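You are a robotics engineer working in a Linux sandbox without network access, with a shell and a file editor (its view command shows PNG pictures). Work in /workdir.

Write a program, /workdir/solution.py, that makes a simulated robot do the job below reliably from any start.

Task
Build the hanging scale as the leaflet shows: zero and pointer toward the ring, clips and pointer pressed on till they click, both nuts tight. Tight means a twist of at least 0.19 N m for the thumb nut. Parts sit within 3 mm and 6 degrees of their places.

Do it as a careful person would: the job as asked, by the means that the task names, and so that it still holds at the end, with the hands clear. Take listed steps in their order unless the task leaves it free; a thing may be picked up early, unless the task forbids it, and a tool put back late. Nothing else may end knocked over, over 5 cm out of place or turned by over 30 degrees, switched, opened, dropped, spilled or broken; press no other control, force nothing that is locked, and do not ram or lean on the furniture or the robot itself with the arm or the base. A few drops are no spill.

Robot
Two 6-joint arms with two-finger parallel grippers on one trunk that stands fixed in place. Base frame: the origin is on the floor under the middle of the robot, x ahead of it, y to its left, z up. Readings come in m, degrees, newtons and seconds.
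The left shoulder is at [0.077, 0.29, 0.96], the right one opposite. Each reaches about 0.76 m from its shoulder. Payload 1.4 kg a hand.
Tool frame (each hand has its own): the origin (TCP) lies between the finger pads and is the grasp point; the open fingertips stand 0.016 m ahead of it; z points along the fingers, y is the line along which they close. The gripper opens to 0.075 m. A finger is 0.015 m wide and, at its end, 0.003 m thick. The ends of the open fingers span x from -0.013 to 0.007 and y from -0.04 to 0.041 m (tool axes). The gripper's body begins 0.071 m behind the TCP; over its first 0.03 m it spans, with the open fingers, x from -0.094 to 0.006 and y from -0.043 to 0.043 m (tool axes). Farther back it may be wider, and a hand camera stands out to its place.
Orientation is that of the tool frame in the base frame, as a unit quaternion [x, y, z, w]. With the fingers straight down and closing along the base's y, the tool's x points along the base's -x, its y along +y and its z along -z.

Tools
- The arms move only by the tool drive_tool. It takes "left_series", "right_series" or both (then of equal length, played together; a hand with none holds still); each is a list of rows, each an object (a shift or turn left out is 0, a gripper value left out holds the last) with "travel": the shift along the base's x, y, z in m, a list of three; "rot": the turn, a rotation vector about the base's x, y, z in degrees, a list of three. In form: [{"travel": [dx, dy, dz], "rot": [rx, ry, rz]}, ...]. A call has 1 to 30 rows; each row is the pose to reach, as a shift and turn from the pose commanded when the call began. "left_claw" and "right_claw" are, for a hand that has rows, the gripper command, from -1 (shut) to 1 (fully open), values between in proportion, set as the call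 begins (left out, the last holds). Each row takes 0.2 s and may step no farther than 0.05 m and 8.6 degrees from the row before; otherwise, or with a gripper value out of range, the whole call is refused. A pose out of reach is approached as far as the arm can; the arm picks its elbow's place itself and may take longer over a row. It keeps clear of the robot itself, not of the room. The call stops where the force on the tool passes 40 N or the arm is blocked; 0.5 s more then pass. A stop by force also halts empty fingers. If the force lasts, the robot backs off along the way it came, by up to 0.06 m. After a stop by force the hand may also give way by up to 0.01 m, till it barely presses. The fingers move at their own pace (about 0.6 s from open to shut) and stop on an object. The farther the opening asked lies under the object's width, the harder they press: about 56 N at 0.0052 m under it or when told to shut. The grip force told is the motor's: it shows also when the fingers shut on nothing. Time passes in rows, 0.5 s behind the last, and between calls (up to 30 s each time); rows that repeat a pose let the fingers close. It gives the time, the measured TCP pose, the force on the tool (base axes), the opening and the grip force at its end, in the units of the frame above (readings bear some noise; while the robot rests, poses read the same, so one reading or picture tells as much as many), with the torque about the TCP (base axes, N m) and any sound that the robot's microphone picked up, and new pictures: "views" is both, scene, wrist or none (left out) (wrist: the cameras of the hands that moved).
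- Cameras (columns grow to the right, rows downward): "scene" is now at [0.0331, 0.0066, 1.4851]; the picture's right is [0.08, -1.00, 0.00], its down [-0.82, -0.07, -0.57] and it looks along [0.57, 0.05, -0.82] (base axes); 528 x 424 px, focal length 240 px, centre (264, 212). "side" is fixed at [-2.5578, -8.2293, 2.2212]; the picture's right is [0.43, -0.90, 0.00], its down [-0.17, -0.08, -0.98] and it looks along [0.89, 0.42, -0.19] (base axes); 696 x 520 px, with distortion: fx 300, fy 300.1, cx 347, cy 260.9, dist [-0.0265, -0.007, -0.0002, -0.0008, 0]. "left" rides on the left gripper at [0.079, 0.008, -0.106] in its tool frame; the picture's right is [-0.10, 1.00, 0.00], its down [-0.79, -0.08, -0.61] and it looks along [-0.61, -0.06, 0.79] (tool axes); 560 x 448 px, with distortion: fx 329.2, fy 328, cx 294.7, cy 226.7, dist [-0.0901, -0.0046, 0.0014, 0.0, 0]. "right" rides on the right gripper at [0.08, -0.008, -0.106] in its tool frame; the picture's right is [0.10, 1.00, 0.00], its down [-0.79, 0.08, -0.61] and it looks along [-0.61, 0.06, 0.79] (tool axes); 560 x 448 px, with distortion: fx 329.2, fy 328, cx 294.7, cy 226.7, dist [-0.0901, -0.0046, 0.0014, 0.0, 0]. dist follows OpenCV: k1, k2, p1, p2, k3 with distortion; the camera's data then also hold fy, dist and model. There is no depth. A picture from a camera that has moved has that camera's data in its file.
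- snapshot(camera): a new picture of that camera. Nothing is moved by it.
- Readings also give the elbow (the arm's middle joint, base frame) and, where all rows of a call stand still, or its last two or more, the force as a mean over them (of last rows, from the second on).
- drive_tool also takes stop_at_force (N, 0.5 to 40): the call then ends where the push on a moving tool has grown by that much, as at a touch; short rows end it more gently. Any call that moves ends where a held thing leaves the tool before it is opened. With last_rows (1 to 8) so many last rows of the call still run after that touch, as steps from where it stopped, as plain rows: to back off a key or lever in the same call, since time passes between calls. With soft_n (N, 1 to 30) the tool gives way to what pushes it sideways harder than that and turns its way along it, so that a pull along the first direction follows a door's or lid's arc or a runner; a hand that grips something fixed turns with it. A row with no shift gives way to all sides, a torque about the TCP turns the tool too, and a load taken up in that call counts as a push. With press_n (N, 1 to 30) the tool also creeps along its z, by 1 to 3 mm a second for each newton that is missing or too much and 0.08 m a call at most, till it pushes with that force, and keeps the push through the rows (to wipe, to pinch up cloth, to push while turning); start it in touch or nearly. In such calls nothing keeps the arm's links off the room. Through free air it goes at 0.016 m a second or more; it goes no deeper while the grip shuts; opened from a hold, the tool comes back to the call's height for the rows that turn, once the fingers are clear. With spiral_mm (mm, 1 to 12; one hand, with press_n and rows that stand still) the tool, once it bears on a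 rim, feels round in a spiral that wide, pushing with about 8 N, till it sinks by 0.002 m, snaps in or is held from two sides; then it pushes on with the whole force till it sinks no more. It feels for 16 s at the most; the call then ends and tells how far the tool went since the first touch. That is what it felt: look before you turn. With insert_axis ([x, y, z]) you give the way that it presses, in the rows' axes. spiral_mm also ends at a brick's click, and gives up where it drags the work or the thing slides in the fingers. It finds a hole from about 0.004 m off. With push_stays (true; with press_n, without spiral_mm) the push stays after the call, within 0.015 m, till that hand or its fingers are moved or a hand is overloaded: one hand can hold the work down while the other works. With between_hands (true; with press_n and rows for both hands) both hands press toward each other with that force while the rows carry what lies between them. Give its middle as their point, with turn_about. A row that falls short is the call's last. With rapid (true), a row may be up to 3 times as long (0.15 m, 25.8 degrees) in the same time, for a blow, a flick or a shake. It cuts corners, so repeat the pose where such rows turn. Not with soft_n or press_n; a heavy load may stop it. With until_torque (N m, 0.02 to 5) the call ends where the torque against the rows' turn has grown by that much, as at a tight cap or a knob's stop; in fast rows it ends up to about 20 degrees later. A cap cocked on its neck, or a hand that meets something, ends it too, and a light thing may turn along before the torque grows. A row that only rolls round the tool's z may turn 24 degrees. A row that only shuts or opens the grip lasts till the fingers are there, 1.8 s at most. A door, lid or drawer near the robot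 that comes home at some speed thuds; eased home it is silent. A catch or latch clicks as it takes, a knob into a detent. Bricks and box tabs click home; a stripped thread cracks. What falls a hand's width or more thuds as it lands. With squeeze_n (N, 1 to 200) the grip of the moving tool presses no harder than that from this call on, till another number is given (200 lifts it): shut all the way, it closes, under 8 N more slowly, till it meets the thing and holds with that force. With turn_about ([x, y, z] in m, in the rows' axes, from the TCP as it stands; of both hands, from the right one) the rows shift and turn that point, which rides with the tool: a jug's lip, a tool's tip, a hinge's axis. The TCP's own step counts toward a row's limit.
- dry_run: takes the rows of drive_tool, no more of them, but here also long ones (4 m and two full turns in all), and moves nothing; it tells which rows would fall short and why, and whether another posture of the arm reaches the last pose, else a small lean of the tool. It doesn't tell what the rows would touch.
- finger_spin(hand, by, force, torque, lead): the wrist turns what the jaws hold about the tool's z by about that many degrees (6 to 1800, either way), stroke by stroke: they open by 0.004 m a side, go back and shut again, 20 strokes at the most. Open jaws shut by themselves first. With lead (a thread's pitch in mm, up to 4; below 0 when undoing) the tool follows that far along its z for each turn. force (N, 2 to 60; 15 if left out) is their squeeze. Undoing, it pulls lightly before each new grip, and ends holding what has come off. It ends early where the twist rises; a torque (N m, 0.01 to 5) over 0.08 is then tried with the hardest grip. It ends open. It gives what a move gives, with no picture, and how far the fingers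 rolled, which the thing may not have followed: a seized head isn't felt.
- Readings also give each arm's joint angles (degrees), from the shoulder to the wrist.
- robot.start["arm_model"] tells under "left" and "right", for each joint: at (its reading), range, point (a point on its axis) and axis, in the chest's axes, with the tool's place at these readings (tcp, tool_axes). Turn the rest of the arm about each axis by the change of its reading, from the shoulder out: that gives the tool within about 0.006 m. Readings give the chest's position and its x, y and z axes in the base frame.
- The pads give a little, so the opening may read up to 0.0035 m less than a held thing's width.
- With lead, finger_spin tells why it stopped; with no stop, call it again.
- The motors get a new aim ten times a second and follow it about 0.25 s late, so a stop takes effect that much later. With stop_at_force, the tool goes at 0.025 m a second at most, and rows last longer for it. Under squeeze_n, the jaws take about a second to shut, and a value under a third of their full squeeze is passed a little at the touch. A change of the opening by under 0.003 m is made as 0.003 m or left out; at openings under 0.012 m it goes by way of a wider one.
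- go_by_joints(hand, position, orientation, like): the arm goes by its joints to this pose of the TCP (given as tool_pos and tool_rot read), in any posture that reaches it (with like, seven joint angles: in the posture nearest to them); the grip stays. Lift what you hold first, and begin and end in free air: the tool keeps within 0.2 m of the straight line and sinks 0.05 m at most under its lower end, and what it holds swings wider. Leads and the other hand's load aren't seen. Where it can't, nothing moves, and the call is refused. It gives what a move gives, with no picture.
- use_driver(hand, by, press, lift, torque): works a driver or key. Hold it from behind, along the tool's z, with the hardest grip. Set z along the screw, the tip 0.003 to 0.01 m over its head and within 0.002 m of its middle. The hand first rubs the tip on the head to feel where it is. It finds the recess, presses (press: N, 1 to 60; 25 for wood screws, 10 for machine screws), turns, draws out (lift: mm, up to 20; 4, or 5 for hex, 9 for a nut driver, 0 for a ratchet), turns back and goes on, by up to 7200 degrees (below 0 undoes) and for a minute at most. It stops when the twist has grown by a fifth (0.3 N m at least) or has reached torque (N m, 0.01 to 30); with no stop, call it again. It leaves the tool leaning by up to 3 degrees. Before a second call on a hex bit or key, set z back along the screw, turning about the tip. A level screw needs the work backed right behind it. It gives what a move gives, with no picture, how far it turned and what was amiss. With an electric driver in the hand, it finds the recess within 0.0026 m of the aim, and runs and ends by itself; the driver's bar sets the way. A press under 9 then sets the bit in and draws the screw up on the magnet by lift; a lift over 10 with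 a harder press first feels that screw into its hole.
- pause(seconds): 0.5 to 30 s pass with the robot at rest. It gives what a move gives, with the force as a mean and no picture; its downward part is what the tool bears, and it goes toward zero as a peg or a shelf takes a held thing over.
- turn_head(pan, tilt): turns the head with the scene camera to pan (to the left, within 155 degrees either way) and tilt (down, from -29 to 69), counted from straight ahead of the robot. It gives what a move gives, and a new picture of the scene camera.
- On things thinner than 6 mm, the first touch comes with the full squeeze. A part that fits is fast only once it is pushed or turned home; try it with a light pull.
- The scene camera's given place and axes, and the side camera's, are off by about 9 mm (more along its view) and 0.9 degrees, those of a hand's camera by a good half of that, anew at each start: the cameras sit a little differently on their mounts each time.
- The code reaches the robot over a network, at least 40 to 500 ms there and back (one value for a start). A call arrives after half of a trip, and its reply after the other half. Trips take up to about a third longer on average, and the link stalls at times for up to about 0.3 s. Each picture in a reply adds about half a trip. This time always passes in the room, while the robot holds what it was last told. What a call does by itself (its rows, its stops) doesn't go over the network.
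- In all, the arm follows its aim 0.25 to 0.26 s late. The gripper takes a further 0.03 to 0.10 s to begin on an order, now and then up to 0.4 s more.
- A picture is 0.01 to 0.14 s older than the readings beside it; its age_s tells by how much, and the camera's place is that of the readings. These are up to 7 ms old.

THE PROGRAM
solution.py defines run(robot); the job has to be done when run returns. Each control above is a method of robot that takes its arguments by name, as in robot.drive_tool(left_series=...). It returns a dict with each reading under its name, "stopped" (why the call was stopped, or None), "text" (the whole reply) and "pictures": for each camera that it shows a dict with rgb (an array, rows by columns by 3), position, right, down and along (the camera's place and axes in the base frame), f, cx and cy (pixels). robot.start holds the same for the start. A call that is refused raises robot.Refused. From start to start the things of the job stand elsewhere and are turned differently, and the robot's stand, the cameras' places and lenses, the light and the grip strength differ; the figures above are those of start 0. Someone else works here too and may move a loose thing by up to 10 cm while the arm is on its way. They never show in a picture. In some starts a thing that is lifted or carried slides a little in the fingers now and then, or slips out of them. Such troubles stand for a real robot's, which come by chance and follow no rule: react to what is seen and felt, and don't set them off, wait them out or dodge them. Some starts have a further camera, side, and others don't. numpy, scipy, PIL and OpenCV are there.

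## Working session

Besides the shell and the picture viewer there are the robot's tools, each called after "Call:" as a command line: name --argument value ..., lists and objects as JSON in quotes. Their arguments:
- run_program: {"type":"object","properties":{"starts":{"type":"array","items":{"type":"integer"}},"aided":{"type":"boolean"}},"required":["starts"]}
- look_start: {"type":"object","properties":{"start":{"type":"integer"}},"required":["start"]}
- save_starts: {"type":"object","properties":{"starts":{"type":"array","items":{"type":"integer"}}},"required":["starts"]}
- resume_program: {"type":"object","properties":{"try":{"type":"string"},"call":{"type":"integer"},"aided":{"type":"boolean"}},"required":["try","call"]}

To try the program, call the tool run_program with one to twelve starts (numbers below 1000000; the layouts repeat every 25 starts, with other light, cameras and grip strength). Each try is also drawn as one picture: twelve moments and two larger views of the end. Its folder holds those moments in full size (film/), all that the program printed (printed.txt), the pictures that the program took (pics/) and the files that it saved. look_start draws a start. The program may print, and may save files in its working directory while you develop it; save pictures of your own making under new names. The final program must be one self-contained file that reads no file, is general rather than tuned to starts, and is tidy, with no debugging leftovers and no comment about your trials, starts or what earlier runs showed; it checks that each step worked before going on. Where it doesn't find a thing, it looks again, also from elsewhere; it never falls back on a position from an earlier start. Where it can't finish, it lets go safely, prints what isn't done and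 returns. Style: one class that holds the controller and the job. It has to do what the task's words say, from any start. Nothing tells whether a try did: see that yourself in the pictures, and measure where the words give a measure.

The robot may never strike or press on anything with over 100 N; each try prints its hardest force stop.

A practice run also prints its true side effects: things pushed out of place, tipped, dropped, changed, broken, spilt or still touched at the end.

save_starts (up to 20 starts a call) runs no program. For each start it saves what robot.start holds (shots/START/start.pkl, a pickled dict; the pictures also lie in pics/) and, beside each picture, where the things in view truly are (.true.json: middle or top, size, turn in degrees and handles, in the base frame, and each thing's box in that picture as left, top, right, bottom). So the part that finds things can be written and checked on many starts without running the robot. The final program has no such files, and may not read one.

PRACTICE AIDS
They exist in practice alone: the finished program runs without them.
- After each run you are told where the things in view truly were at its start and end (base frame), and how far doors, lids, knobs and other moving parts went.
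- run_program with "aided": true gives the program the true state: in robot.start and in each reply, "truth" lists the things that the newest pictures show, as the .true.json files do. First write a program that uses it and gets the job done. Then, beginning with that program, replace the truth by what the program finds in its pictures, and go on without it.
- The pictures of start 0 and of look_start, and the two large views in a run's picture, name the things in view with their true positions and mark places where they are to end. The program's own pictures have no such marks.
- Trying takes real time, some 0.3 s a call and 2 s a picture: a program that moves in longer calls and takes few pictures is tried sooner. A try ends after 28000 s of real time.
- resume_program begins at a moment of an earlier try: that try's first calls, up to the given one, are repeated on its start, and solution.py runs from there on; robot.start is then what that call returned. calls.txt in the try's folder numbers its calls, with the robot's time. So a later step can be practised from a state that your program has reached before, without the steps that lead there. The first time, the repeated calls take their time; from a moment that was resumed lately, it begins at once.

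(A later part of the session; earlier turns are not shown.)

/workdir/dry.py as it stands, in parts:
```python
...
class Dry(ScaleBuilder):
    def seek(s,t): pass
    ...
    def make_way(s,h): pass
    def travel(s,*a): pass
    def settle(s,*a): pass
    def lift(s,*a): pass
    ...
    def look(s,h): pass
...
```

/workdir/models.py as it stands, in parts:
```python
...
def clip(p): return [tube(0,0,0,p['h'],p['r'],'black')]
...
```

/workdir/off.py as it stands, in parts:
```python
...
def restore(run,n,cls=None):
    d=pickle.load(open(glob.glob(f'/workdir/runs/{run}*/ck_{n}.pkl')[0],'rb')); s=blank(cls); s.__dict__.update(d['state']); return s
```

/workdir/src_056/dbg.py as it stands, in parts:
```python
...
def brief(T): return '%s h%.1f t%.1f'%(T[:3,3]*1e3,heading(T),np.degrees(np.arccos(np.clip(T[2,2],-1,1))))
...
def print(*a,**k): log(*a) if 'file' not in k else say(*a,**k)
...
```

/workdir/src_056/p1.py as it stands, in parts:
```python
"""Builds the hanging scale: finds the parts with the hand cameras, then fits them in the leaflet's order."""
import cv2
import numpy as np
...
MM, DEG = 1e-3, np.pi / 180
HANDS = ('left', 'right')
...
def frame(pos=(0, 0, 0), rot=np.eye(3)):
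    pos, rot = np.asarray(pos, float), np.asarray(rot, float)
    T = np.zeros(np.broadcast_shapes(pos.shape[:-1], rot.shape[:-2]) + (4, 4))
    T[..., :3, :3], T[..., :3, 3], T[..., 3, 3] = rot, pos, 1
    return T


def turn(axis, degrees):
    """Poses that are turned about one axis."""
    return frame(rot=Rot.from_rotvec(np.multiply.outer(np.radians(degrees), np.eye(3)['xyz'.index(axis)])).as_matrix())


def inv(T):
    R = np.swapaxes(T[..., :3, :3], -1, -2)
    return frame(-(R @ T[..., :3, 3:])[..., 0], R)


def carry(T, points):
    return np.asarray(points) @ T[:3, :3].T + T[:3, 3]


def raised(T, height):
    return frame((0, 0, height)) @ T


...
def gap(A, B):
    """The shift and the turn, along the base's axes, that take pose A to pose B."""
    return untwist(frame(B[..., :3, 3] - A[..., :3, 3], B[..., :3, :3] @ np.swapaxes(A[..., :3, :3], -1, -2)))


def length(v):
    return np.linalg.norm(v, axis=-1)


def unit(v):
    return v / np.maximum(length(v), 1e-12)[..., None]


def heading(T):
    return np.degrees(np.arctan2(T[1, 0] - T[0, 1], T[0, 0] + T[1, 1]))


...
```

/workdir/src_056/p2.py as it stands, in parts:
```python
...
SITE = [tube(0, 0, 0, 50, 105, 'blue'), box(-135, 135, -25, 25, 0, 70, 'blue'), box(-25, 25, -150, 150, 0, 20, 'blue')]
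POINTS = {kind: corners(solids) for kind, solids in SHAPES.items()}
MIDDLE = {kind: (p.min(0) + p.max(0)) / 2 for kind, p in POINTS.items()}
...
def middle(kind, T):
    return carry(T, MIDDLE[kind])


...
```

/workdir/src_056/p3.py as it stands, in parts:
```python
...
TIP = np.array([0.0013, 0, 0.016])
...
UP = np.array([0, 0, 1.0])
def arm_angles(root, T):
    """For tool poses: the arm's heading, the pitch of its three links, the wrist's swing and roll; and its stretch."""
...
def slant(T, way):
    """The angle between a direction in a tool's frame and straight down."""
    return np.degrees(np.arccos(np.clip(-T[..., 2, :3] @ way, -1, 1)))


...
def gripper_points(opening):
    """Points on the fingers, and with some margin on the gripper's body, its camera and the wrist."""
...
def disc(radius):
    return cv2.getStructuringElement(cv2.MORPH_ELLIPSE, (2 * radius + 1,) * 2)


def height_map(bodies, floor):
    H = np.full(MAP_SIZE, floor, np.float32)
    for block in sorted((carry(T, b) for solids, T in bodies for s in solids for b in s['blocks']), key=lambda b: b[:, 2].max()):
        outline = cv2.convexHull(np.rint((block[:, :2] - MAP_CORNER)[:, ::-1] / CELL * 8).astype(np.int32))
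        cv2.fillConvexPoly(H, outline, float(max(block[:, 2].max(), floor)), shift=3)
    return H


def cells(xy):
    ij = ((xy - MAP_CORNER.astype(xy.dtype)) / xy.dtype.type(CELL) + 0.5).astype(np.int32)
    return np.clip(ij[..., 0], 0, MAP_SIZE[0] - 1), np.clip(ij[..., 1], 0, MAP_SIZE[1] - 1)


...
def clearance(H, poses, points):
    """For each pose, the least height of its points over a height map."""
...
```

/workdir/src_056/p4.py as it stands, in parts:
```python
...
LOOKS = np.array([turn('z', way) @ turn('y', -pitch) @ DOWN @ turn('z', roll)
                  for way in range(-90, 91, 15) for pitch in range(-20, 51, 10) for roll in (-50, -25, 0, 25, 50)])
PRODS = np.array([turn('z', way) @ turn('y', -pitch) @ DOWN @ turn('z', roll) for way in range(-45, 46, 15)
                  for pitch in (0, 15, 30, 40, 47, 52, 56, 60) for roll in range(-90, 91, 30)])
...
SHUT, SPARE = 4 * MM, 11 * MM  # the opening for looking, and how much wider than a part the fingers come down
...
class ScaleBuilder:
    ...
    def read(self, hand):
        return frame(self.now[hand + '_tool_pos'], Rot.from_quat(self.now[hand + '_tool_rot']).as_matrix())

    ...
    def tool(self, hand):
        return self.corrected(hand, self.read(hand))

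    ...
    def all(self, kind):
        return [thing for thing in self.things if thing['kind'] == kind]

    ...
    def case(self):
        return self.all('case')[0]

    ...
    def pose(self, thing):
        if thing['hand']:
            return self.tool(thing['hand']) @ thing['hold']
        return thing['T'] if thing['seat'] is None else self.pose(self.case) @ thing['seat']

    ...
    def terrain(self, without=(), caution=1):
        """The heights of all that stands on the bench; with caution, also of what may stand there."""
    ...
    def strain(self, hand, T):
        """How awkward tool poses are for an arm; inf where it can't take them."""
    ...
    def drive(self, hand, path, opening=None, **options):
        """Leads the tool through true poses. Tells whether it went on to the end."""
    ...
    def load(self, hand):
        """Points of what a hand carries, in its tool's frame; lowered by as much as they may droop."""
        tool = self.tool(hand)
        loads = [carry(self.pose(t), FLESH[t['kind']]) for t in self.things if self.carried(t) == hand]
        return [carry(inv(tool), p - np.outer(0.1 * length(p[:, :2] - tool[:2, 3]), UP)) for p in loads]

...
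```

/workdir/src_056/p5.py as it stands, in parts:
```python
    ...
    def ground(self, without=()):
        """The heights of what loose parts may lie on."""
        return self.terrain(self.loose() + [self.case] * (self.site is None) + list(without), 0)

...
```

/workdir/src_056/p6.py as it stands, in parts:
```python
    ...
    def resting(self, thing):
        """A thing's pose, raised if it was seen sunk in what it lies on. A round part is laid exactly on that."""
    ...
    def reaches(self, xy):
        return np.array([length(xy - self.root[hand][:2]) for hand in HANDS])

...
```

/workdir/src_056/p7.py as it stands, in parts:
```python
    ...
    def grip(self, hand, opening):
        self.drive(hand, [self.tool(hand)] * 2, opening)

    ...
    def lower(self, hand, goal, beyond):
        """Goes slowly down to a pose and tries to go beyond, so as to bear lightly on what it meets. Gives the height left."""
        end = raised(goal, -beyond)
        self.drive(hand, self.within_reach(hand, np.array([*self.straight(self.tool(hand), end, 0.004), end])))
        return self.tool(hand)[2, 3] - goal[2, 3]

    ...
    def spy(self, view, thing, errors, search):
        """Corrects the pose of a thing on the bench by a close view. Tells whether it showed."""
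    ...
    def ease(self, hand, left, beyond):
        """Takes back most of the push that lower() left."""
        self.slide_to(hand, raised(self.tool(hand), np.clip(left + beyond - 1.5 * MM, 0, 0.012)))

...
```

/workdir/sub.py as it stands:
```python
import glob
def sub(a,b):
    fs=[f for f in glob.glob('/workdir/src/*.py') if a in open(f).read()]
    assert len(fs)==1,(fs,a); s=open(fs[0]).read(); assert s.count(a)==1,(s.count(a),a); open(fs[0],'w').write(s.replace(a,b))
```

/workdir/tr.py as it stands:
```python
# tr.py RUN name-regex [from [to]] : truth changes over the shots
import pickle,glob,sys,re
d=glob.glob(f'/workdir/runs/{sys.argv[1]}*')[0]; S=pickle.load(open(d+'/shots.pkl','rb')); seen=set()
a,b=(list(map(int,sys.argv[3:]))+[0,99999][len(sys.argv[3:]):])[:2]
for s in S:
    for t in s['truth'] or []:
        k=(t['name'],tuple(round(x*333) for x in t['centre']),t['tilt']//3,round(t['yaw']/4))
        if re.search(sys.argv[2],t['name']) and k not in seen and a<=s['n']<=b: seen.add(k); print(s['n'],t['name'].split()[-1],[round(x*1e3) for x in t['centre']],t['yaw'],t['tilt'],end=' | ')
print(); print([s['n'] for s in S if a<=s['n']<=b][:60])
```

```bash
cd /workdir && cat > e1.py <<'E'
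from sub import sub
sub("for pitch in (0, 15, 30, 40, 47, 52, 56, 60) for roll in range(-90, 91, 30)])","for pitch in (0, 15, 30, 40, 44, 47, 50, 53, 56, 60) for roll in range(-90, 91, 15)])")
sub("sunk * (sunk < 4 * MM)","sunk * (sunk < 10 * MM)")
sub('''    def free_places(self, kind, rest, H):''','''    def facing(self, hand, point):
        """The turn from straight ahead to where a point lies for an arm."""
        return turn('z', np.degrees(np.arctan2(*(point - self.root[hand])[1::-1])))

    def free_places(self, kind, rest, H):''')
sub('''        way = target - self.root[hand]
        tools = turn('z', np.degrees(np.arctan2(way[1], way[0]))) @ LOOKS
''','''        tools = self.facing(hand, target) @ LOOKS
''')
sub('''                way = np.degrees(np.arctan2(*(handle - self.root[hand])[1::-1]))
                tools = turn('z', way) @ PRODS
''','''                tools, way = self.facing(hand, handle) @ PRODS, heading(self.facing(hand, handle))
''')
sub('''    def drags(self, thing):''','''    def nips(self, thing, opening):
        """Ways to close the fingers round a small part however it lies, even aslant, and to set it down in easy reach:
        hand, the tool's first and last pose, cost."""
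        kind, T, H, points = thing['kind'], self.resting(thing), self.terrain([thing]), gripper_points(opening)
        centre, tight, loose = middle(kind, T), cv2.dilate(H, disc(1)), cv2.dilate(H, disc(4))
        H = cv2.dilate(np.maximum(H, height_map([(SITE, self.site)] + self.kept, 0)), disc(6))
        places = self.free_places(kind, frame((*-centre[:2], -self.bench)) @ T, H) @ inv(T)
        moves = (places[:, None] @ frame(centre) @ turn('z', np.arange(0, 360, 15)) @ frame(-centre)).reshape(-1, 4, 4)
        for hand in HANDS if len(moves) else ():
            tools = self.facing(hand, centre) @ PRODS
            tools[:, :3, 3] = centre - tools[:, :3, :3] @ (TIP - 3 * MM * UP)
            lack = MM - clearance(self.ground(), tools, points[points[:, 2] > 0])
            tools, along = raised(tools, lack.clip(0)), np.abs(tools[:, :2, 1] @ T[:2, 2])
            cost = np.maximum(self.strain(hand, tools), self.strain(hand, raised(tools, 0.02))) + (slant(tools, UP) / 45) ** 2
            cost += (tools[:, 2, 1] / 0.2) ** 2 + 12 * along * (1 - along) + 1.5 * (clearance(loose, tools, points) < 0)
            cost[(clearance(tight, tools, points) < 0) | (np.abs(tools[:, 2, 1]) > 0.68) | (lack > 0.4 * (centre[2] - self.bench) + 3 * MM)] = np.inf
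            for k in np.argsort(cost)[:min(np.isfinite(cost).sum(), 3)]:
                lasts = raised(moves @ tools[k], self.bench - carry(T, POINTS[kind])[:, 2].min())
                ends = self.strain(hand, lasts) + 20 * np.abs(self.reaches(lasts[:, :2, 3]).min(0) - 0.4)
                ends[clearance(H, lasts, points) < 0] = np.inf
                if np.isfinite(ends.min()):
                    yield hand, tools[k], lasts[ends.argmin()], cost[k] + ends.min() / 4

    def drags(self, thing):''')
sub('''    def grip(self, hand, opening):
        self.drive(hand, [self.tool(hand)] * 2, opening)
''','''    def grip(self, hand, opening):
        self.drive(hand, [self.tool(hand)] * 2, opening)
''')
sub('''    def draw_near(self, thing):''','''    def fish(self, thing):
        """Nips a small part that no proper grasp can reach, and sets it down nearer. Tells whether there was a way to."""
        kind = thing['kind']
        opening = 2 * length(POINTS[kind] - MIDDLE[kind]).max() + 0.01
        ways = list(self.nips(thing, opening))
        if not ways:
            return False
        hand, first, last, _ = min(ways, key=lambda way: way[3])
        planned = middle(kind, self.resting(thing))
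        self.make_way(hand)
        self.travel(hand, raised(first, 0.035), opening)
        for height, errors, search in ((0.02, (8, 2, 1, 5), 30), (0.018, (2, 1.5, 1, 2), 8)):
            if not self.spy(self.look(hand), thing, errors, search):
                break
            goal = frame(middle(kind, thing['T']) - planned) @ first
            self.settle(hand, raised(goal, height), MM, 2)
        else:
            self.lower(hand, goal, 3 * MM)
            self.grip(hand, 0)
            if self.opening(hand) > 5 * MM:
                grasp = length(gap(thing['T'] @ self.grasps[kind]['tool'], self.tool(hand))).argmin()
                thing.update(hand=hand, hold=inv(self.tool(hand)) @ thing['T'], grasp=grasp, share=0.6, depth=0)
                self.lift(hand, 0.03)
                self.travel(hand, raised(last, 0.015))
                self.ease(hand, self.lower(hand, last, 2 * MM), 2 * MM)
                thing.update(T=self.pose(thing), hand=None)
            self.grip(hand, opening)
            self.lift(hand, 0.04)
        self.seek(thing)
        return True

    def draw_near(self, thing):''')
sub('''            if np.isinf(cost):
                self.draw_near(thing)
                continue
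''','''            if np.isinf(cost):
                if thing['kind'] not in SMALL or not self.fish(thing):
                    self.draw_near(thing)
                continue
''')
sub("CLICKING = ('clip', 'pointer')\n","CLICKING = ('clip', 'pointer')\nSMALL = ('clip', 'nut')  # these fit between the fingers however they lie\n")
E
python e1.py; grep -n "def raised" -A6 src/p1.py; grep -n "def heading" -A4 src/p1.py; grep -n "def ground" -A8 src/p5.py
cat > t21.py <<'E'
exec(open('off.py').read())
import time
for run,n,kind in (('056_start129',135,'clip'),('056_start130',157,'nut'),('056_start142',135,'nut')):
    s=restore(run,n)
    th=max([t for t in s.loose() if t['kind']==kind],key=lambda t:t['T'][0,3]); t0=time.time()
    print(run,brief(th['T']),middle(kind,th['T'])*1e3)
    for hand,a,b,c in s.nips(th,2 * length(POINTS[kind] - MIDDLE[kind]).max() + 0.01): print(' ',hand,brief(a),'incl %.0f'%np.degrees(np.arcsin(a[2,1])),'stretch %.3f'%arm_angles(s.root[hand],a)[1],brief(b),'%.1f'%c)
    print(time.time()-t0)
E
python t21.py
```

```text
36:def raised(T, height):
37-    return frame((0, 0, height)) @ T
38-
39-
40-def twist(x):
41-    return frame(x[..., :3], Rot.from_rotvec(x[..., 3:]).as_matrix())
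42-
61:def heading(T):
62-    return np.degrees(np.arctan2(T[1, 0] - T[0, 1], T[0, 0] + T[1, 1]))
63-
64-
65-def doubt(T, shift, rise, lean, spin):
90:    def ground(self, without=()):
91-        """The heights of what loose parts may lie on."""
92-        return self.terrain(self.loose() + [self.case] * (self.site is None) + list(without), 0)
93-
94-    def confirm(self, view, thing, poses, ground):
95-        """The best fit of a part that lies about in one of these poses, flat on the bench or on something else."""
96-        kind, fits = thing['kind'], []
97-        for T in poses:
98-            heights = ground[cells(carry(T, MIDDLE[kind] + 1.3 * (POINTS[kind] - MIDDLE[kind]))[:, :2])]
056_start129 [740.9  69.5 740.1] h0.0 t0.3 [740.9  69.6 746. ]Traceback (most recent call last):
  File "/workdir/t21.py", line 7, in <module>
    for hand,a,b,c in s.nips(th,2 * length(POINTS[kind] - MIDDLE[kind]).max() + 0.01): print(' ',hand,brief(a),'incl %.0f'%np.degrees(np.arcsin(a[2,1])),'stretch %.3f'%arm_angles(s.root[hand],a)[1],brief(b),'%.1f'%c)
                      ~~~~~~^^^^^^^^^^^^^^^^^^^^^^^^^^^^^^^^^^^^^^^^^^^^^^^^^^^^^^^^^
  File "<string>", line 1485, in nips
  File "<string>", line 37, in raised
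  File "<string>", line 16, in frame
ValueError: setting an array element with a sequence. The requested array has an inhomogeneous shape after 1 dimensions. The detected shape was (3,) + inhomogeneous part.
```

```bash
cd /workdir && python - <<'E'
from sub import sub
sub("    return frame((0, 0, height)) @ T\n","    return frame(np.multiply.outer(height, (0, 0, 1))) @ T\n")
E
python t21.py
```

```text
056_start129 [740.9  69.5 740.1] h0.0 t0.3 [740.9  69.6 746. ]
0.1877758502960205
056_start130 [766.4  70.5 745. ] h-119.1 t71.4 [752.7  78.1 750.2]
0.17884230613708496
056_start142 [664.7 343.  753.1] h-12.5 t90.3 [661.1 326.9 753. ]
  left [653.9 328.5 763.7] h-12.3 t140.0 incl 0 stretch 0.450 [370.2 558.1 763.7] h122.7 t140.0 0.8
  left [653.2 328.7 763.2] h-12.3 t136.0 incl 0 stretch 0.435 [370.6 557.4 763.2] h122.7 t136.0 1.0
  left [652.7 328.8 762.7] h-12.3 t133.0 incl 0 stretch 0.425 [370.9 557.  762.7] h122.7 t133.0 1.1
0.24968910217285156
```

```bash
cd /workdir && cat > t22.py <<'E'
exec(open('off.py').read())
for run,n,kind in (('056_start129',135,'clip'),('056_start130',157,'nut')):
    s=restore(run,n); print([np.round(r*1e3) for r in s.root.values()],brief(s.case['T']))
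    th=max([t for t in s.loose() if t['kind']==kind],key=lambda t:t['T'][0,3]); T=s.resting(th); centre=middle(kind,T); H=s.terrain([th])
    points=gripper_points(2 * length(POINTS[kind] - MIDDLE[kind]).max() + 0.01); hand='left'
    tools = s.facing(hand, centre) @ PRODS
    tools[:, :3, 3] = centre - tools[:, :3, :3] @ (TIP - 3 * MM * UP)
    lack = MM - clearance(s.ground(), tools, points[points[:, 2] > 0]); tools=raised(tools,lack.clip(0))
    c=np.maximum(s.strain(hand, tools), s.strain(hand, raised(tools, 0.02))); cl=clearance(cv2.dilate(H,disc(1)),tools,points)
    for k in np.nonzero(np.isfinite(c)&(cl>-.004)&(np.abs(tools[:,2,1])<.72))[0]:
        p=carry(tools[k],points); j=(p[:,2]-cv2.dilate(H,disc(1))[cells(p[:,:2])]).argmin()
        print('tilt %.0f incl %.0f strain %.1f clear %.1f lack %.1f'%(slant(tools[k],UP),np.degrees(np.arcsin(tools[k,2,1])),c[k],cl[k]*1e3,lack[k]*1e3),points[j]*1e3,p[j]*1e3)
E
python t22.py
```

```text
[array([ 70., 302., 961.]), array([  80., -299.,  957.])] [ 426.3 -300.   740.1] h-45.5 t0.0
tilt 53 incl 44 strain 1.9 clear 1.0 lack 10.9 [  6.7 -17.2  16. ] [732.5  73.2 741.1]
tilt 56 incl 36 strain 1.9 clear 1.0 lack 10.0 [  6.7 -17.2  16. ] [730.3  69.  741.1]
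tilt 56 incl 46 strain 1.4 clear 1.0 lack 11.4 [  6.7 -17.2  16. ] [733.1  72.5 741.1]
tilt 60 incl 38 strain 1.3 clear 1.0 lack 10.4 [  6.7 -17.2  16. ] [731.   68.2 741.1]
tilt 47 incl 45 strain 2.0 clear 1.0 lack 10.3 [  6.7 -17.2  16. ] [732.9  75.8 741.1]
tilt 50 incl 42 strain 1.9 clear 1.0 lack 10.5 [  6.7 -17.2  16. ] [731.2  71.4 741.1]
tilt 53 incl 24 strain 2.3 clear 1.0 lack 7.5 [  6.7 -17.2  16. ] [729.4  62.6 741.1]
tilt 53 incl 34 strain 1.8 clear 1.0 lack 9.7 [  6.7 -17.2  16. ] [730.2  66.7 741.1]
tilt 53 incl 44 strain 1.4 clear 1.0 lack 10.9 [  6.7 -17.2  16. ] [731.9  70.9 741.1]
tilt 56 incl 24 strain 1.7 clear 1.0 lack 7.8 [  6.7 -17.2  16. ] [729.9  62.2 741.1]
tilt 56 incl 36 strain 1.3 clear 1.0 lack 10.0 [  6.7 -17.2  16. ] [730.8  66.3 741.1]
tilt 56 incl 46 strain 1.0 clear 1.0 lack 11.4 [  6.7 -17.2  16. ] [732.6  70.4 741.1]
tilt 60 incl 38 strain 0.8 clear 1.0 lack 10.4 [  6.7 -17.2  16. ] [731.7  65.7 741.1]
tilt 50 incl -42 strain 2.4 clear 1.0 lack 10.5 [ 6.7 17.2 16. ] [733.6  76.2 741.1]
tilt 50 incl 42 strain 2.4 clear -0.3 lack 10.5 [ -5.3 -47.  -69.3] [649.   70.5 780.7]
tilt 53 incl -44 strain 1.8 clear 1.0 lack 10.9 [ 6.7 17.2 16. ] [734.4  75.9 741.1]
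tilt 53 incl -34 strain 2.1 clear 0.7 lack 9.7 [ 88.9  23.  -95.9] [599.3  70.2 758.7]
tilt 53 incl 24 strain 2.4 clear 1.0 lack 7.5 [  6.7 -17.2  16. ] [731.6  59.9 741.1]
tilt 56 incl -46 strain 1.3 clear 1.0 lack 11.4 [ 6.7 17.2 16. ] [735.2  75.7 741.1]
tilt 44 incl -44 strain 2.1 clear 0.7 lack 9.2 [ 10.   47.  -69.3] [649.5  67.4 781.7]
tilt 47 incl -45 strain 2.0 clear 1.0 lack 10.3 [ 6.7 17.2 16. ] [730.7  69.5 741.1]
tilt 50 incl -42 strain 1.9 clear 1.0 lack 10.5 [ 6.7 17.2 16. ] [732.2  74.1 741.1]
tilt 53 incl -44 strain 1.4 clear -0.2 lack 10.9 [   8.   60. -135.] [591.5 104.5 801.8]
tilt 53 incl -34 strain 1.8 clear 0.7 lack 9.7 [ 88.9  23.  -95.9] [603.9  33.6 758.7]
[array([ 56., 294., 963.]), array([  59., -301.,  961.])] [ 461.8 -277.7  740. ] h-76.1 t0.0
```

```bash
cd /workdir && cat > e1.py <<'E'
from sub import sub
sub('''        for hand in HANDS if len(moves) else ():
            tools = self.facing(hand, centre) @ PRODS
            tools[:, :3, 3] = centre - tools[:, :3, :3] @ (TIP - 3 * MM * UP)
            lack = MM - clearance(self.ground(), tools, points[points[:, 2] > 0])
            tools, along = raised(tools, lack.clip(0)), np.abs(tools[:, :2, 1] @ T[:2, 2])
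            cost = np.maximum(self.strain(hand, tools), self.strain(hand, raised(tools, 0.02))) + (slant(tools, UP) / 45) ** 2
            cost += (tools[:, 2, 1] / 0.2) ** 2 + 12 * along * (1 - along) + 1.5 * (clearance(loose, tools, points) < 0)
            cost[(clearance(tight, tools, points) < 0) | (np.abs(tools[:, 2, 1]) > 0.68) | (lack > 0.4 * (centre[2] - self.bench) + 3 * MM)] = np.inf
            for k in np.argsort(cost)[:min(np.isfinite(cost).sum(), 3)]:
                lasts = raised(moves @ tools[k], self.bench - carry(T, POINTS[kind])[:, 2].min())
''','''        for hand, short in product(HANDS, (0, 0.15, 0.3, 0.45) if kind == 'nut' else (0, 0.15)) if len(moves) else ():
            tools = self.facing(hand, centre) @ PRODS
            tools[:, :3, 3] = centre - tools[:, :3, :3] @ (TIP + (short * tall - 3 * MM) * UP)
            tools = raised(tools, (MM - clearance(ground, tools, points[points[:, 2] > 0])).clip(0))
            along, aslant = np.abs(tools[:, :2, 1] @ T[:2, 2]), np.abs(tools[:, 2, 1]) * opening / tall
            cost = np.maximum(self.strain(hand, tools), self.strain(hand, raised(tools, 0.02))) + (slant(tools, UP) / 45) ** 2
            cost += 6 * aslant ** 2 + 30 * short ** 2 + 12 * along * (1 - along) + 1.5 * (clearance(loose, tools, points) < 0)
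            cost[(clearance(tight, tools, points) < 0) | (aslant > 1.3)] = np.inf
            for k in np.argsort(cost)[:min(np.isfinite(cost).sum(), 3)]:
                lasts = raised(moves @ tools[k], self.bench + tall / 2 - centre[2])
''')
sub('''        centre, tight, loose = middle(kind, T), cv2.dilate(H, disc(1)), cv2.dilate(H, disc(4))
''','''        centre, tall = middle(kind, T), np.ptp(carry(T, POINTS[kind])[:, 2])
        ground, tight, loose = self.ground(), cv2.dilate(H, disc(1)), cv2.dilate(H, disc(4))
''')
sub('''            self.lower(hand, goal, 3 * MM)
            self.grip(hand, 0)
            if self.opening(hand) > 5 * MM:''','''            for width in (opening - 8 * MM, 0):  # as fingers that stand aslant close, the lower one leaves the bench
                self.lower(hand, goal, 2 * MM + (opening - self.opening(hand)) * abs(goal[2, 1]) / 2)
                self.grip(hand, width)
            if self.opening(hand) > 5 * MM:''')
E
python e1.py; head -8 src/p1.py; sed -i 's/^import cv2$/from itertools import product\n\nimport cv2/' src/p1.py; head -12 src/p1.py; python t21.py
```

```text
"""Builds the hanging scale: finds the parts with the hand cameras, then fits them in the leaflet's order."""
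import cv2
import numpy as np
from scipy.linalg import block_diag
from scipy.optimize import least_squares, linprog
from scipy.spatial import ConvexHull
from scipy.spatial.transform import Rotation as Rot

"""Builds the hanging scale: finds the parts with the hand cameras, then fits them in the leaflet's order."""
from itertools import product

import cv2
import numpy as np
from scipy.linalg import block_diag
from scipy.optimize import least_squares, linprog
from scipy.spatial import ConvexHull
from scipy.spatial.transform import Rotation as Rot

MM, DEG = 1e-3, np.pi / 180
HANDS = ('left', 'right')
056_start129 [740.9  69.5 740.1] h0.0 t0.3 [740.9  69.6 746. ]
  left [732.1  74.7 761.9] h-4.1 t124.0 incl 24 stretch 0.502 [373.2 -26.9 761.9] h-34.1 t124.0 9.3
  left [732.5  74.5 762.2] h-4.1 t127.0 incl 24 stretch 0.511 [373.4 -27.3 762.2] h-34.1 t127.0 9.3
  left [731.5  72.1 762.2] h10.9 t127.0 incl 24 stretch 0.512 [373.4 -27.3 762.2] h-34.1 t127.0 10.9
  left [730.9  75.5 761.9] h-4.1 t124.0 incl 24 stretch 0.501 [372.6 -25.6 761.9] h-34.1 t124.0 9.9
  left [731.3  75.2 762.2] h-4.1 t127.0 incl 24 stretch 0.509 [372.8 -26.  762.2] h-34.1 t127.0 9.9
0.1666853427886963
056_start130 [766.4  70.5 745. ] h-119.1 t71.4 [752.7  78.1 750.2]
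0.23337841033935547
056_start142 [664.7 343.  753.1] h-12.5 t90.3 [661.1 326.9 753. ]
  left [653.9 328.5 763.7] h-12.3 t140.0 incl 0 stretch 0.450 [370.2 558.1 763.7] h122.7 t140.0 0.8
  left [653.2 328.7 763.2] h-12.3 t136.0 incl 0 stretch 0.435 [370.6 557.4 763.2] h122.7 t136.0 1.0
  left [652.7 328.8 762.7] h-12.3 t133.0 incl 0 stretch 0.425 [370.9 557.  762.7] h122.7 t133.0 1.1
  left [651.5 329.  766.6] h-12.3 t140.0 incl 0 stretch 0.448 [371.5 556.  766.6] h122.7 t140.0 1.5
  left [650.6 329.2 765.9] h-12.3 t136.0 incl 0 stretch 0.433 [372.  555.2 765.9] h122.7 t136.0 1.6
  left [650.  329.4 765.3] h-12.3 t133.0 incl 0 stretch 0.422 [372.4 554.7 765.3] h122.7 t133.0 1.8
  left [649.2 329.5 769.5] h-12.3 t140.0 incl 0 stretch 0.446 [372.8 554.  769.5] h122.7 t140.0 3.5
  left [648.1 329.8 768.6] h-12.3 t136.0 incl 0 stretch 0.430 [373.5 553.  768.6] h122.7 t136.0 3.7
  left [647.3 329.9 767.9] h-12.3 t133.0 incl 0 stretch 0.419 [373.9 552.4 767.9] h122.7 t133.0 3.8
  left [646.8 330.1 772.3] h-12.3 t140.0 incl 0 stretch 0.444 [374.2 552.  772.3] h122.7 t140.0 6.9
  left [645.5 330.3 771.3] h-12.3 t136.0 incl 0 stretch 0.428 [374.9 550.8 771.3] h122.7 t136.0 7.0
  left [644.6 330.5 770.4] h-12.3 t133.0 incl 0 stretch 0.417 [375.4 550.  770.4] h122.7 t133.0 7.2
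0.29384469985961914
```

```bash
cd /workdir && cat > t22.py <<'E'
exec(open('off.py').read())
for run,n,kind in (('056_start130',157,'nut'),):
    s=restore(run,n); print([np.round(r*1e3) for r in s.root.values()],s.given_root['left']*1e3,brief(s.all('cradle')[0]['T']),np.degrees(s.offsets['left']))
    th=max([t for t in s.loose() if t['kind']==kind],key=lambda t:t['T'][0,3]); T=s.resting(th); centre=middle(kind,T); H=s.terrain([th])
    points=gripper_points(2 * length(POINTS[kind] - MIDDLE[kind]).max() + 0.01); hand='left'; print(2 * length(POINTS[kind] - MIDDLE[kind]).max())
    for short in (0,.006,.011,.016):
        tools = s.facing(hand, centre) @ PRODS
        tools[:, :3, 3] = centre - tools[:, :3, :3] @ (TIP +(short- 3 * MM) * UP)
        lack = MM - clearance(s.ground(), tools, points[points[:, 2] > 0]); tools=raised(tools,lack.clip(0))
        c=np.maximum(s.strain(hand, tools), s.strain(hand, raised(tools, 0.02))); cl=clearance(cv2.dilate(H,disc(1)),tools,points)
        for k in np.nonzero(np.isfinite(c)&(cl>-.03)&(np.abs(tools[:,2,1])<.72))[0]:
            p=carry(tools[k],points); j=(p[:,2]-cv2.dilate(H,disc(1))[cells(p[:,:2])]).argmin()
            print(short,'tilt %.0f incl %.0f strain %.1f clear %.1f lack %.1f'%(slant(tools[k],UP),np.degrees(np.arcsin(tools[k,2,1])),c[k],cl[k]*1e3,lack[k]*1e3),points[j]*1e3,p[j]*1e3)
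E
python t22.py; python - <<'E'
import pickle
d=pickle.load(open('/workdir/shots/5/start.pkl','rb')); print(d['arm_model']['left']['range'], d['chest position'])
E
python tr.py 056_start130 case 0 10 | head -1
```

```text
[array([ 56., 294., 963.]), array([  59., -301.,  961.])] [ 60.1 300.  960.1] [628.4   0.6 740.1] h-89.9 t0.0 [-0.6 -0.2 -0.4  0.4  3.4  0.4]
0.04047073510575265
0 tilt 56 incl 46 strain 2.1 clear -18.6 lack 14.7 [ -5.3 -54.2 -84.7] [646.1 106.6 783.5]
0 tilt 60 incl 26 strain 2.3 clear -24.6 lack 8.3 [ 10.  -54.2 -84.7] [643.8  96.5 777.5]
0 tilt 60 incl 38 strain 1.9 clear -28.8 lack 12.6 [ 10.  -54.2 -84.7] [645.2 107.9 773.3]
0 tilt 60 incl -38 strain 2.1 clear -8.4 lack 12.6 [ 88.9  23.  -95.9] [611.8  74.1 749.8]
0 tilt 60 incl 26 strain 2.4 clear -24.2 lack 8.3 [  6.7 -38.8 -25. ] [700.7  62.  756.9]
0 tilt 60 incl 38 strain 2.1 clear -26.1 lack 12.6 [  6.7 -38.8 -25. ] [699.4  70.  755. ]
0 tilt 56 incl -46 strain 2.1 clear -25.0 lack 14.7 [ 10.   54.2 -84.7] [643.9 102.  777.2]
0 tilt 60 incl -38 strain 1.9 clear -19.3 lack 12.6 [ 10.   38.7 -84.7] [652.3 103.3 782.8]
0 tilt 60 incl -26 strain 2.3 clear -22.4 lack 8.3 [ 106.6   23.  -118.8] [586.1  51.9 735.7]
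0.006 tilt 56 incl 46 strain 2.4 clear -14.5 lack 11.3 [-35.9 -54.2 -69.3] [648.7 103.3 787.6]
0.006 tilt 60 incl 38 strain 2.3 clear -17.8 lack 9.6 [-20.6 -54.2 -69.3] [653.5 106.2 784.4]
0.006 tilt 53 incl 44 strain 2.4 clear -23.1 lack 10.4 [ -5.3 -54.2 -69.3] [653.3 102.  779.1]
0.006 tilt 56 incl 46 strain 1.8 clear -27.2 lack 11.3 [ -5.3 -54.2 -69.3] [652.6 102.5 774.9]
0.006 tilt 60 incl 13 strain 2.3 clear -21.9 lack -0.1 [  6.7 -38.8 -25. ] [694.8  72.1 759.2]
0.006 tilt 60 incl 26 strain 1.9 clear -24.6 lack 5.3 [ 10.  -54.2 -84.7] [639.4  99.2 777.5]
0.006 tilt 56 incl -46 strain 2.2 clear -3.7 lack 11.3 [  6.7  35.9 -18. ] [709.3 105.5 754.4]
0.006 tilt 56 incl 46 strain 2.2 clear -20.2 lack 11.3 [ -9.  -35.9 -18. ] [701.6  65.8 761. ]
0.006 tilt 60 incl -38 strain 1.8 clear -8.4 lack 9.6 [ 88.9  23.  -95.9] [606.9  75.6 749.8]
0.006 tilt 60 incl 26 strain 2.0 clear -24.2 lack 5.3 [  6.7 -38.8 -25. ] [695.7  63.5 756.9]
0.006 tilt 60 incl 38 strain 1.8 clear -26.1 lack 9.6 [  6.7 -38.8 -25. ] [694.4  71.5 755. ]
0.006 tilt 53 incl -44 strain 2.4 clear -29.2 lack 10.4 [ 10.   54.2 -69.3] [652.2 101.7 773. ]
0.006 tilt 56 incl -36 strain 2.3 clear -13.0 lack 8.5 [ 10.   38.7 -84.7] [649.  103.5 789.1]
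0.006 tilt 60 incl -38 strain 1.6 clear -19.3 lack 9.6 [ 10.   38.7 -84.7] [647.1 103.5 782.8]
0.006 tilt 60 incl -26 strain 1.9 clear -22.4 lack 5.3 [ 106.6   23.  -118.8] [580.9  52.1 735.7]
0.006 tilt 56 incl -46 strain 2.4 clear -20.9 lack 11.3 [-20.6  54.2 -69.3] [651.5 102.4 781.3]
0.006 tilt 60 incl -38 strain 2.3 clear -27.1 lack 9.6 [ -5.3  54.2 -69.3] [652.2  99.5 775. ]
0.011 tilt 56 incl 46 strain 2.2 clear -14.5 lack 8.5 [-35.9 -54.2 -69.3] [645.9 106.4 787.6]
0.011 tilt 60 incl 38 strain 2.0 clear -17.8 lack 7.1 [-20.6 -54.2 -69.3] [650.6 109.4 784.4]
0.011 tilt 53 incl 44 strain 2.1 clear -23.1 lack 7.4 [ -5.3 -54.2 -69.3] [650.  104.2 779.1]
0.011 tilt 56 incl 46 strain 1.5 clear -27.2 lack 8.5 [ -5.3 -54.2 -69.3] [649.1 104.7 774.9]
0.011 tilt 60 incl 0 strain 2.3 clear -14.4 lack -8.8 [  6.7 -35.9 -18. ] [700.5  68.6 766.8]
0.011 tilt 60 incl 13 strain 2.0 clear -13.6 lack -2.6 [ -0.2 -38.8 -25. ] [693.   71.1 767.5]
0.011 tilt 56 incl -46 strain 1.9 clear -3.7 lack 8.5 [  6.7  35.9 -18. ] [705.4 106.7 754.4]
0.011 tilt 56 incl -36 strain 2.2 clear -2.7 lack 5.7 [  6.7  35.9 -18. ] [710.3 113.9 755.5]
0.011 tilt 56 incl 36 strain 2.2 clear -25.7 lack 5.7 [  6.7 -35.9 -18. ] [697.5  72.7 755.5]
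0.011 tilt 56 incl 46 strain 1.9 clear -22.3 lack 8.5 [ -3.8 -35.9 -18. ] [697.6  71.8 758.8]
0.011 tilt 60 incl -38 strain 1.5 clear -8.4 lack 7.1 [ 88.9  23.  -95.9] [602.7  76.9 749.8]
0.011 tilt 60 incl 13 strain 1.8 clear -28.4 lack -2.6 [ 100.7  -23.  -111.2] [593.3 131.3 729.8]
0.011 tilt 60 incl 26 strain 1.7 clear -26.5 lack 2.8 [  6.7 -35.9 -18. ] [698.8  65.2 754.6]
0.011 tilt 60 incl 38 strain 1.5 clear -27.9 lack 7.1 [  6.7 -35.9 -18. ] [697.7  72.7 753.2]
0.011 tilt 53 incl -44 strain 2.1 clear -29.2 lack 7.4 [ 10.   54.2 -69.3] [648.2 101.8 773. ]
0.011 tilt 56 incl -36 strain 2.0 clear -13.0 lack 5.7 [ 10.   38.7 -84.7] [644.8 103.6 789.1]
0.011 tilt 60 incl -38 strain 1.3 clear -19.3 lack 7.1 [ 10.   38.7 -84.7] [642.8 103.7 782.8]
0.011 tilt 60 incl -26 strain 1.7 clear -22.4 lack 2.8 [ 106.6   23.  -118.8] [576.5  52.3 735.7]
0.011 tilt 60 incl -13 strain 2.0 clear -29.5 lack -2.6 [ 106.6   23.  -118.8] [575.2  80.1 728.7]
0.011 tilt 56 incl -46 strain 2.2 clear -20.9 lack 8.5 [-20.6  54.2 -69.3] [647.5 101.5 781.3]
0.011 tilt 60 incl -38 strain 2.0 clear -27.1 lack 7.1 [ -5.3  54.2 -69.3] [648.   98.5 775. ]
0.016 tilt 56 incl 46 strain 1.9 clear -19.5 lack 9.3 [-35.9 -54.2 -54. ] [651.7 100.1 782.7]
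0.016 tilt 60 incl 26 strain 2.4 clear -9.3 lack 0.3 [-20.6 -54.2 -69.3] [649.6 104.4 792.8]
0.016 tilt 60 incl 38 strain 1.8 clear -8.3 lack 5.1 [  6.7 -31.6  -5. ] [710.2  96.8 749.8]
0.016 tilt 53 incl 34 strain 2.3 clear -26.4 lack 1.7 [ 10.  -54.2 -69.3] [646.5 107.1 775.7]
0.016 tilt 53 incl 44 strain 1.8 clear -19.8 lack 7.6 [ -5.3 -54.2 -69.3] [646.6 106.3 782.3]
0.016 tilt 56 incl 24 strain 2.1 clear -25.4 lack -1.2 [ 10.  -54.2 -69.3] [644.7  95.9 776.7]
0.016 tilt 56 incl 46 strain 1.3 clear -23.6 lack 9.3 [ -5.3 -54.2 -69.3] [645.6 106.9 778.6]
0.016 tilt 60 incl -26 strain 2.4 clear -16.2 lack 0.3 [  94.8   11.5 -103.5] [599.4 131.4 741.9]
0.016 tilt 60 incl -13 strain 2.3 clear -16.7 lack -5.1 [ 106.6  -23.  -118.8] [577.6 130.2 741.5]
0.016 tilt 60 incl 0 strain 2.0 clear -11.9 lack -11.3 [  6.7 -35.9 -18. ] [696.9  70.9 769.3]
0.016 tilt 60 incl 13 strain 1.7 clear -18.5 lack -5.1 [ 10.  -38.7 -69.3] [654.2  98.7 783.6]
0.016 tilt 53 incl -44 strain 2.2 clear -4.3 lack 4.3 [  6.7  33.  -11. ] [707.8 104.5 753.9]
0.016 tilt 53 incl 44 strain 2.2 clear -20.9 lack 4.3 [ -3.8 -35.9 -18. ] [693.9  73.  760.3]
0.016 tilt 56 incl -46 strain 1.6 clear -5.5 lack 5.7 [  6.7  33.  -11. ] [707.9 104.4 752.6]
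0.016 tilt 56 incl -36 strain 1.9 clear -2.7 lack 2.9 [  6.7  35.9 -18. ] [706.3 115.1 755.5]
0.016 tilt 56 incl -24 strain 2.2 clear -26.5 lack -1.2 [  62.    8. -100.] [613.5  96.9 775.7]
0.016 tilt 56 incl 0 strain 2.4 clear -12.3 lack -12.2 [ 106.6  -23.  -118.8] [572.6 110.  745.8]
0.016 tilt 56 incl 12 strain 2.3 clear -16.4 lack -6.4 [  6.7 -35.9 -18. ] [697.9  60.3 764.7]
0.016 tilt 56 incl 24 strain 2.2 clear -23.2 lack -1.2 [  6.7 -35.9 -18. ] [695.   66.3 758. ]
0.016 tilt 56 incl 36 strain 1.9 clear -22.6 lack 2.9 [  1.5 -35.9 -18. ] [694.4  69.8 758.5]
0.016 tilt 56 incl 46 strain 1.6 clear -22.4 lack 5.7 [ 10.  -38.7 -69.3] [651.1  97.3 779.7]
0.016 tilt 60 incl -38 strain 1.3 clear -23.7 lack 4.6 [ 106.6   11.5 -118.8] [571.4  65.  757.4]
0.016 tilt 60 incl 0 strain 1.6 clear -24.9 lack -11.3 [ 106.6  -23.  -118.8] [573.4 109.7 733.2]
0.016 tilt 60 incl 13 strain 1.5 clear -24.8 lack -5.1 [  94.8  -23.  -103.5] [597.8 128.3 733.4]
0.016 tilt 60 incl 26 strain 1.4 clear -26.5 lack 0.3 [  6.7 -35.9 -18. ] [694.7  66.5 754.6]
0.016 tilt 60 incl 38 strain 1.3 clear -24.7 lack 4.6 [  1.5 -35.9 -18. ] [694.2  69.9 756.5]
0.016 tilt 53 incl -44 strain 1.8 clear -29.2 lack 4.3 [ 10.   54.2 -69.3] [644.2 102.  773. ]
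0.016 tilt 53 incl -34 strain 2.3 clear -17.6 lack 1.7 [ 10.   38.7 -69.3] [654.9 103.2 784.5]
0.016 tilt 56 incl -36 strain 1.7 clear -21.6 lack 2.9 [ 10.   38.7 -69.3] [653.4 103.3 780.6]
0.016 tilt 56 incl -24 strain 2.1 clear -10.3 lack -1.2 [ 88.9  23.  -95.9] [599.6  60.3 747.9]
0.016 tilt 60 incl -38 strain 1.1 clear -27.0 lack 4.6 [ 10.   38.7 -69.3] [651.7 103.4 775.1]
0.016 tilt 60 incl -26 strain 1.4 clear -22.4 lack 0.3 [ 106.6   23.  -118.8] [572.2  52.5 735.7]
0.016 tilt 60 incl -13 strain 1.7 clear -27.0 lack -5.1 [ 106.6   23.  -118.8] [570.8  80.3 731.2]
0.016 tilt 56 incl -46 strain 1.9 clear -20.9 lack 5.7 [-20.6  54.2 -69.3] [643.4 100.6 781.3]
0.016 tilt 60 incl -38 strain 1.8 clear -27.1 lack 4.6 [ -5.3  54.2 -69.3] [643.8  97.6 775. ]
[[-148.0, 173.0], [-88.0, 118.0], [0.0, 0.0], [2.0, 175.0], [-88.0, 88.0], [2.0, 178.0], [-118.0, 118.0]] [0.0001, -0.0, 0.96]
8 case [625, 0, 791] -90.0 0 | 
```

```bash
cd /workdir && cat > e1.py <<'E'
import re
p='src/p6.py'; t=open(p).read()
a=t.index('    def nips('); b=t.index('    def drags(')
t=t[:a]+'''    def nips(self, thing):
        """Ways to close the fingers round a small part however it lies, even aslant: cost, hand, tool pose and opening."""
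        kind, T, H, ground = thing['kind'], self.resting(thing), self.terrain([thing]), self.ground()
        centre, tall, tight, loose = middle(kind, T), np.ptp(carry(T, POINTS[kind])[:, 2]), cv2.dilate(H, disc(1)), cv2.dilate(H, disc(4))
        for hand, short in product(HANDS, (0, 0.15, 0.3, 0.45) if kind == 'nut' else (0, 0.15)):
            tools = self.facing(hand, centre) @ PRODS
            line = unit(tools[:, :3, 1] * (1, 1, 0))
            span, along = line @ (carry(T, POINTS[kind]) - centre).T, np.abs(line @ T[:3, 2])
            tools[:, :3, 3] = centre + line * (span.max(1) + span.min(1))[:, None] / 2 - tools[:, :3, :3] @ (TIP + (short * tall - 3 * MM) * UP)
            openings = np.ptp(span, axis=1) + SPARE
            aslant = np.abs(tools[:, 2, 1]) * (openings - 7 * MM) / tall
            cost = np.maximum(self.strain(hand, tools), self.strain(hand, raised(tools, 0.025))) + (slant(tools, UP) / 45) ** 2
            cost += np.where(aslant < 0.82, 12 * aslant ** 2, np.inf) + 30 * short ** 2 + 12 * along * (1 - along)
            for k in np.argsort(cost)[:min(np.isfinite(cost).sum(), 150)]:
                points = gripper_points(openings[k])
                tool = raised(tools[k:k + 1], max(MM - clearance(ground, tools[k:k + 1], points[points[:, 2] > 0])[0], 0))
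                if clearance(tight, tool, points)[0] > 0:
                    yield cost[k] + 1.5 * (clearance(loose, tool, points)[0] < 0), hand, tool[0], openings[k]

    def landing(self, thing, hand, tool, opening):
        """A pose, at the same slant as this one, in which the tool can set a nipped part down in easy reach; or None."""
        kind, T = thing['kind'], self.resting(thing)
        H = cv2.dilate(np.maximum(self.terrain([thing]), height_map([(SITE, self.site)] + self.kept, 0)), disc(6))
        rest = frame(-np.r_[middle(kind, T)[:2], carry(T, POINTS[kind])[:, 2].min()]) @ T
        places = self.free_places(kind, rest, H) @ inv(rest)
        tools = (places[:, None] @ turn('z', np.arange(0, 360, 15)) @ rest @ inv(T) @ tool).reshape(-1, 4, 4)
        cost = self.strain(hand, tools) + 20 * np.abs(self.reaches(tools[:, :2, 3]).min(0) - 0.4)
        cost[clearance(H, tools, gripper_points(opening)) < 0] = np.inf
        return tools[cost.argmin()] if np.isfinite(cost).any() else None

'''+t[b:]
open(p,'w').write(t)
from sub import sub
sub('''        kind = thing['kind']
        opening = 2 * length(POINTS[kind] - MIDDLE[kind]).max() + 0.01
        ways = list(self.nips(thing, opening))
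        if not ways:
            return False
        hand, first, last, _ = min(ways, key=lambda way: way[3])
        planned = middle(kind, self.resting(thing))
''','''        kind, planned = thing['kind'], middle(thing['kind'], self.resting(thing))
        for _, hand, first, opening in sorted(self.nips(thing), key=lambda way: way[0])[:8]:
            if (last := self.landing(thing, hand, first, opening)) is not None:
                break
        else:
            return False
''')
sub("for width in (opening - 8 * MM, 0):","for width in (opening - 7 * MM, 0):")
E
python e1.py; cat > t21.py <<'E'
exec(open('off.py').read())
import time
for run,n,kind in (('056_start129',135,'clip'),('056_start130',157,'nut'),('056_start142',135,'nut')):
    s=restore(run,n)
    th=max([t for t in s.loose() if t['kind']==kind],key=lambda t:t['T'][0,3]); t0=time.time()
    print(run,brief(th['T']),middle(kind,th['T'])*1e3)
    for c,hand,a,w in sorted(s.nips(th),key=lambda w:w[0])[:3]:
        b=s.landing(th,hand,a,w); print(' ',hand,brief(a),'incl %.0f'%np.degrees(np.arcsin(a[2,1])),'stretch %.3f'%arm_angles(s.root[hand],a)[1],b is not None and brief(b),'%.1f w %.0f'%(c,w*1e3))
    print(time.time()-t0)
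E
python t21.py
```

```text
056_start129 [740.9  69.5 740.1] h0.0 t0.3 [740.9  69.6 746. ]
  left [732.1  74.7 761.5] h-4.1 t124.0 incl 24 stretch 0.502 [373.2 -26.9 761.5] h-34.1 t124.0 8.9 w 26
  left [732.5  74.5 761.8] h-4.1 t127.0 incl 24 stretch 0.511 [373.4 -27.3 761.8] h-34.1 t127.0 8.9 w 26
  left [730.9  75.5 761.5] h-4.1 t124.0 incl 24 stretch 0.501 [372.6 -25.6 761.5] h-34.1 t124.0 9.4 w 26
0.43266892433166504
056_start130 [766.4  70.5 745. ] h-119.1 t71.4 [752.7  78.1 750.2]
0.13256025314331055
056_start142 [664.7 343.  753.1] h-12.5 t90.3 [661.1 326.9 753. ]
  left [653.9 328.5 763.7] h-12.3 t140.0 incl 0 stretch 0.450 [370.2 558.1 763.7] h122.7 t140.0 0.8 w 44
  left [653.2 328.6 763.2] h-12.3 t136.0 incl 0 stretch 0.435 [370.6 557.5 763.2] h122.7 t136.0 1.0 w 44
  left [652.7 328.8 762.7] h-12.3 t133.0 incl 0 stretch 0.425 [370.9 557.  762.7] h122.7 t133.0 1.1 w 44
1.1185028553009033
```

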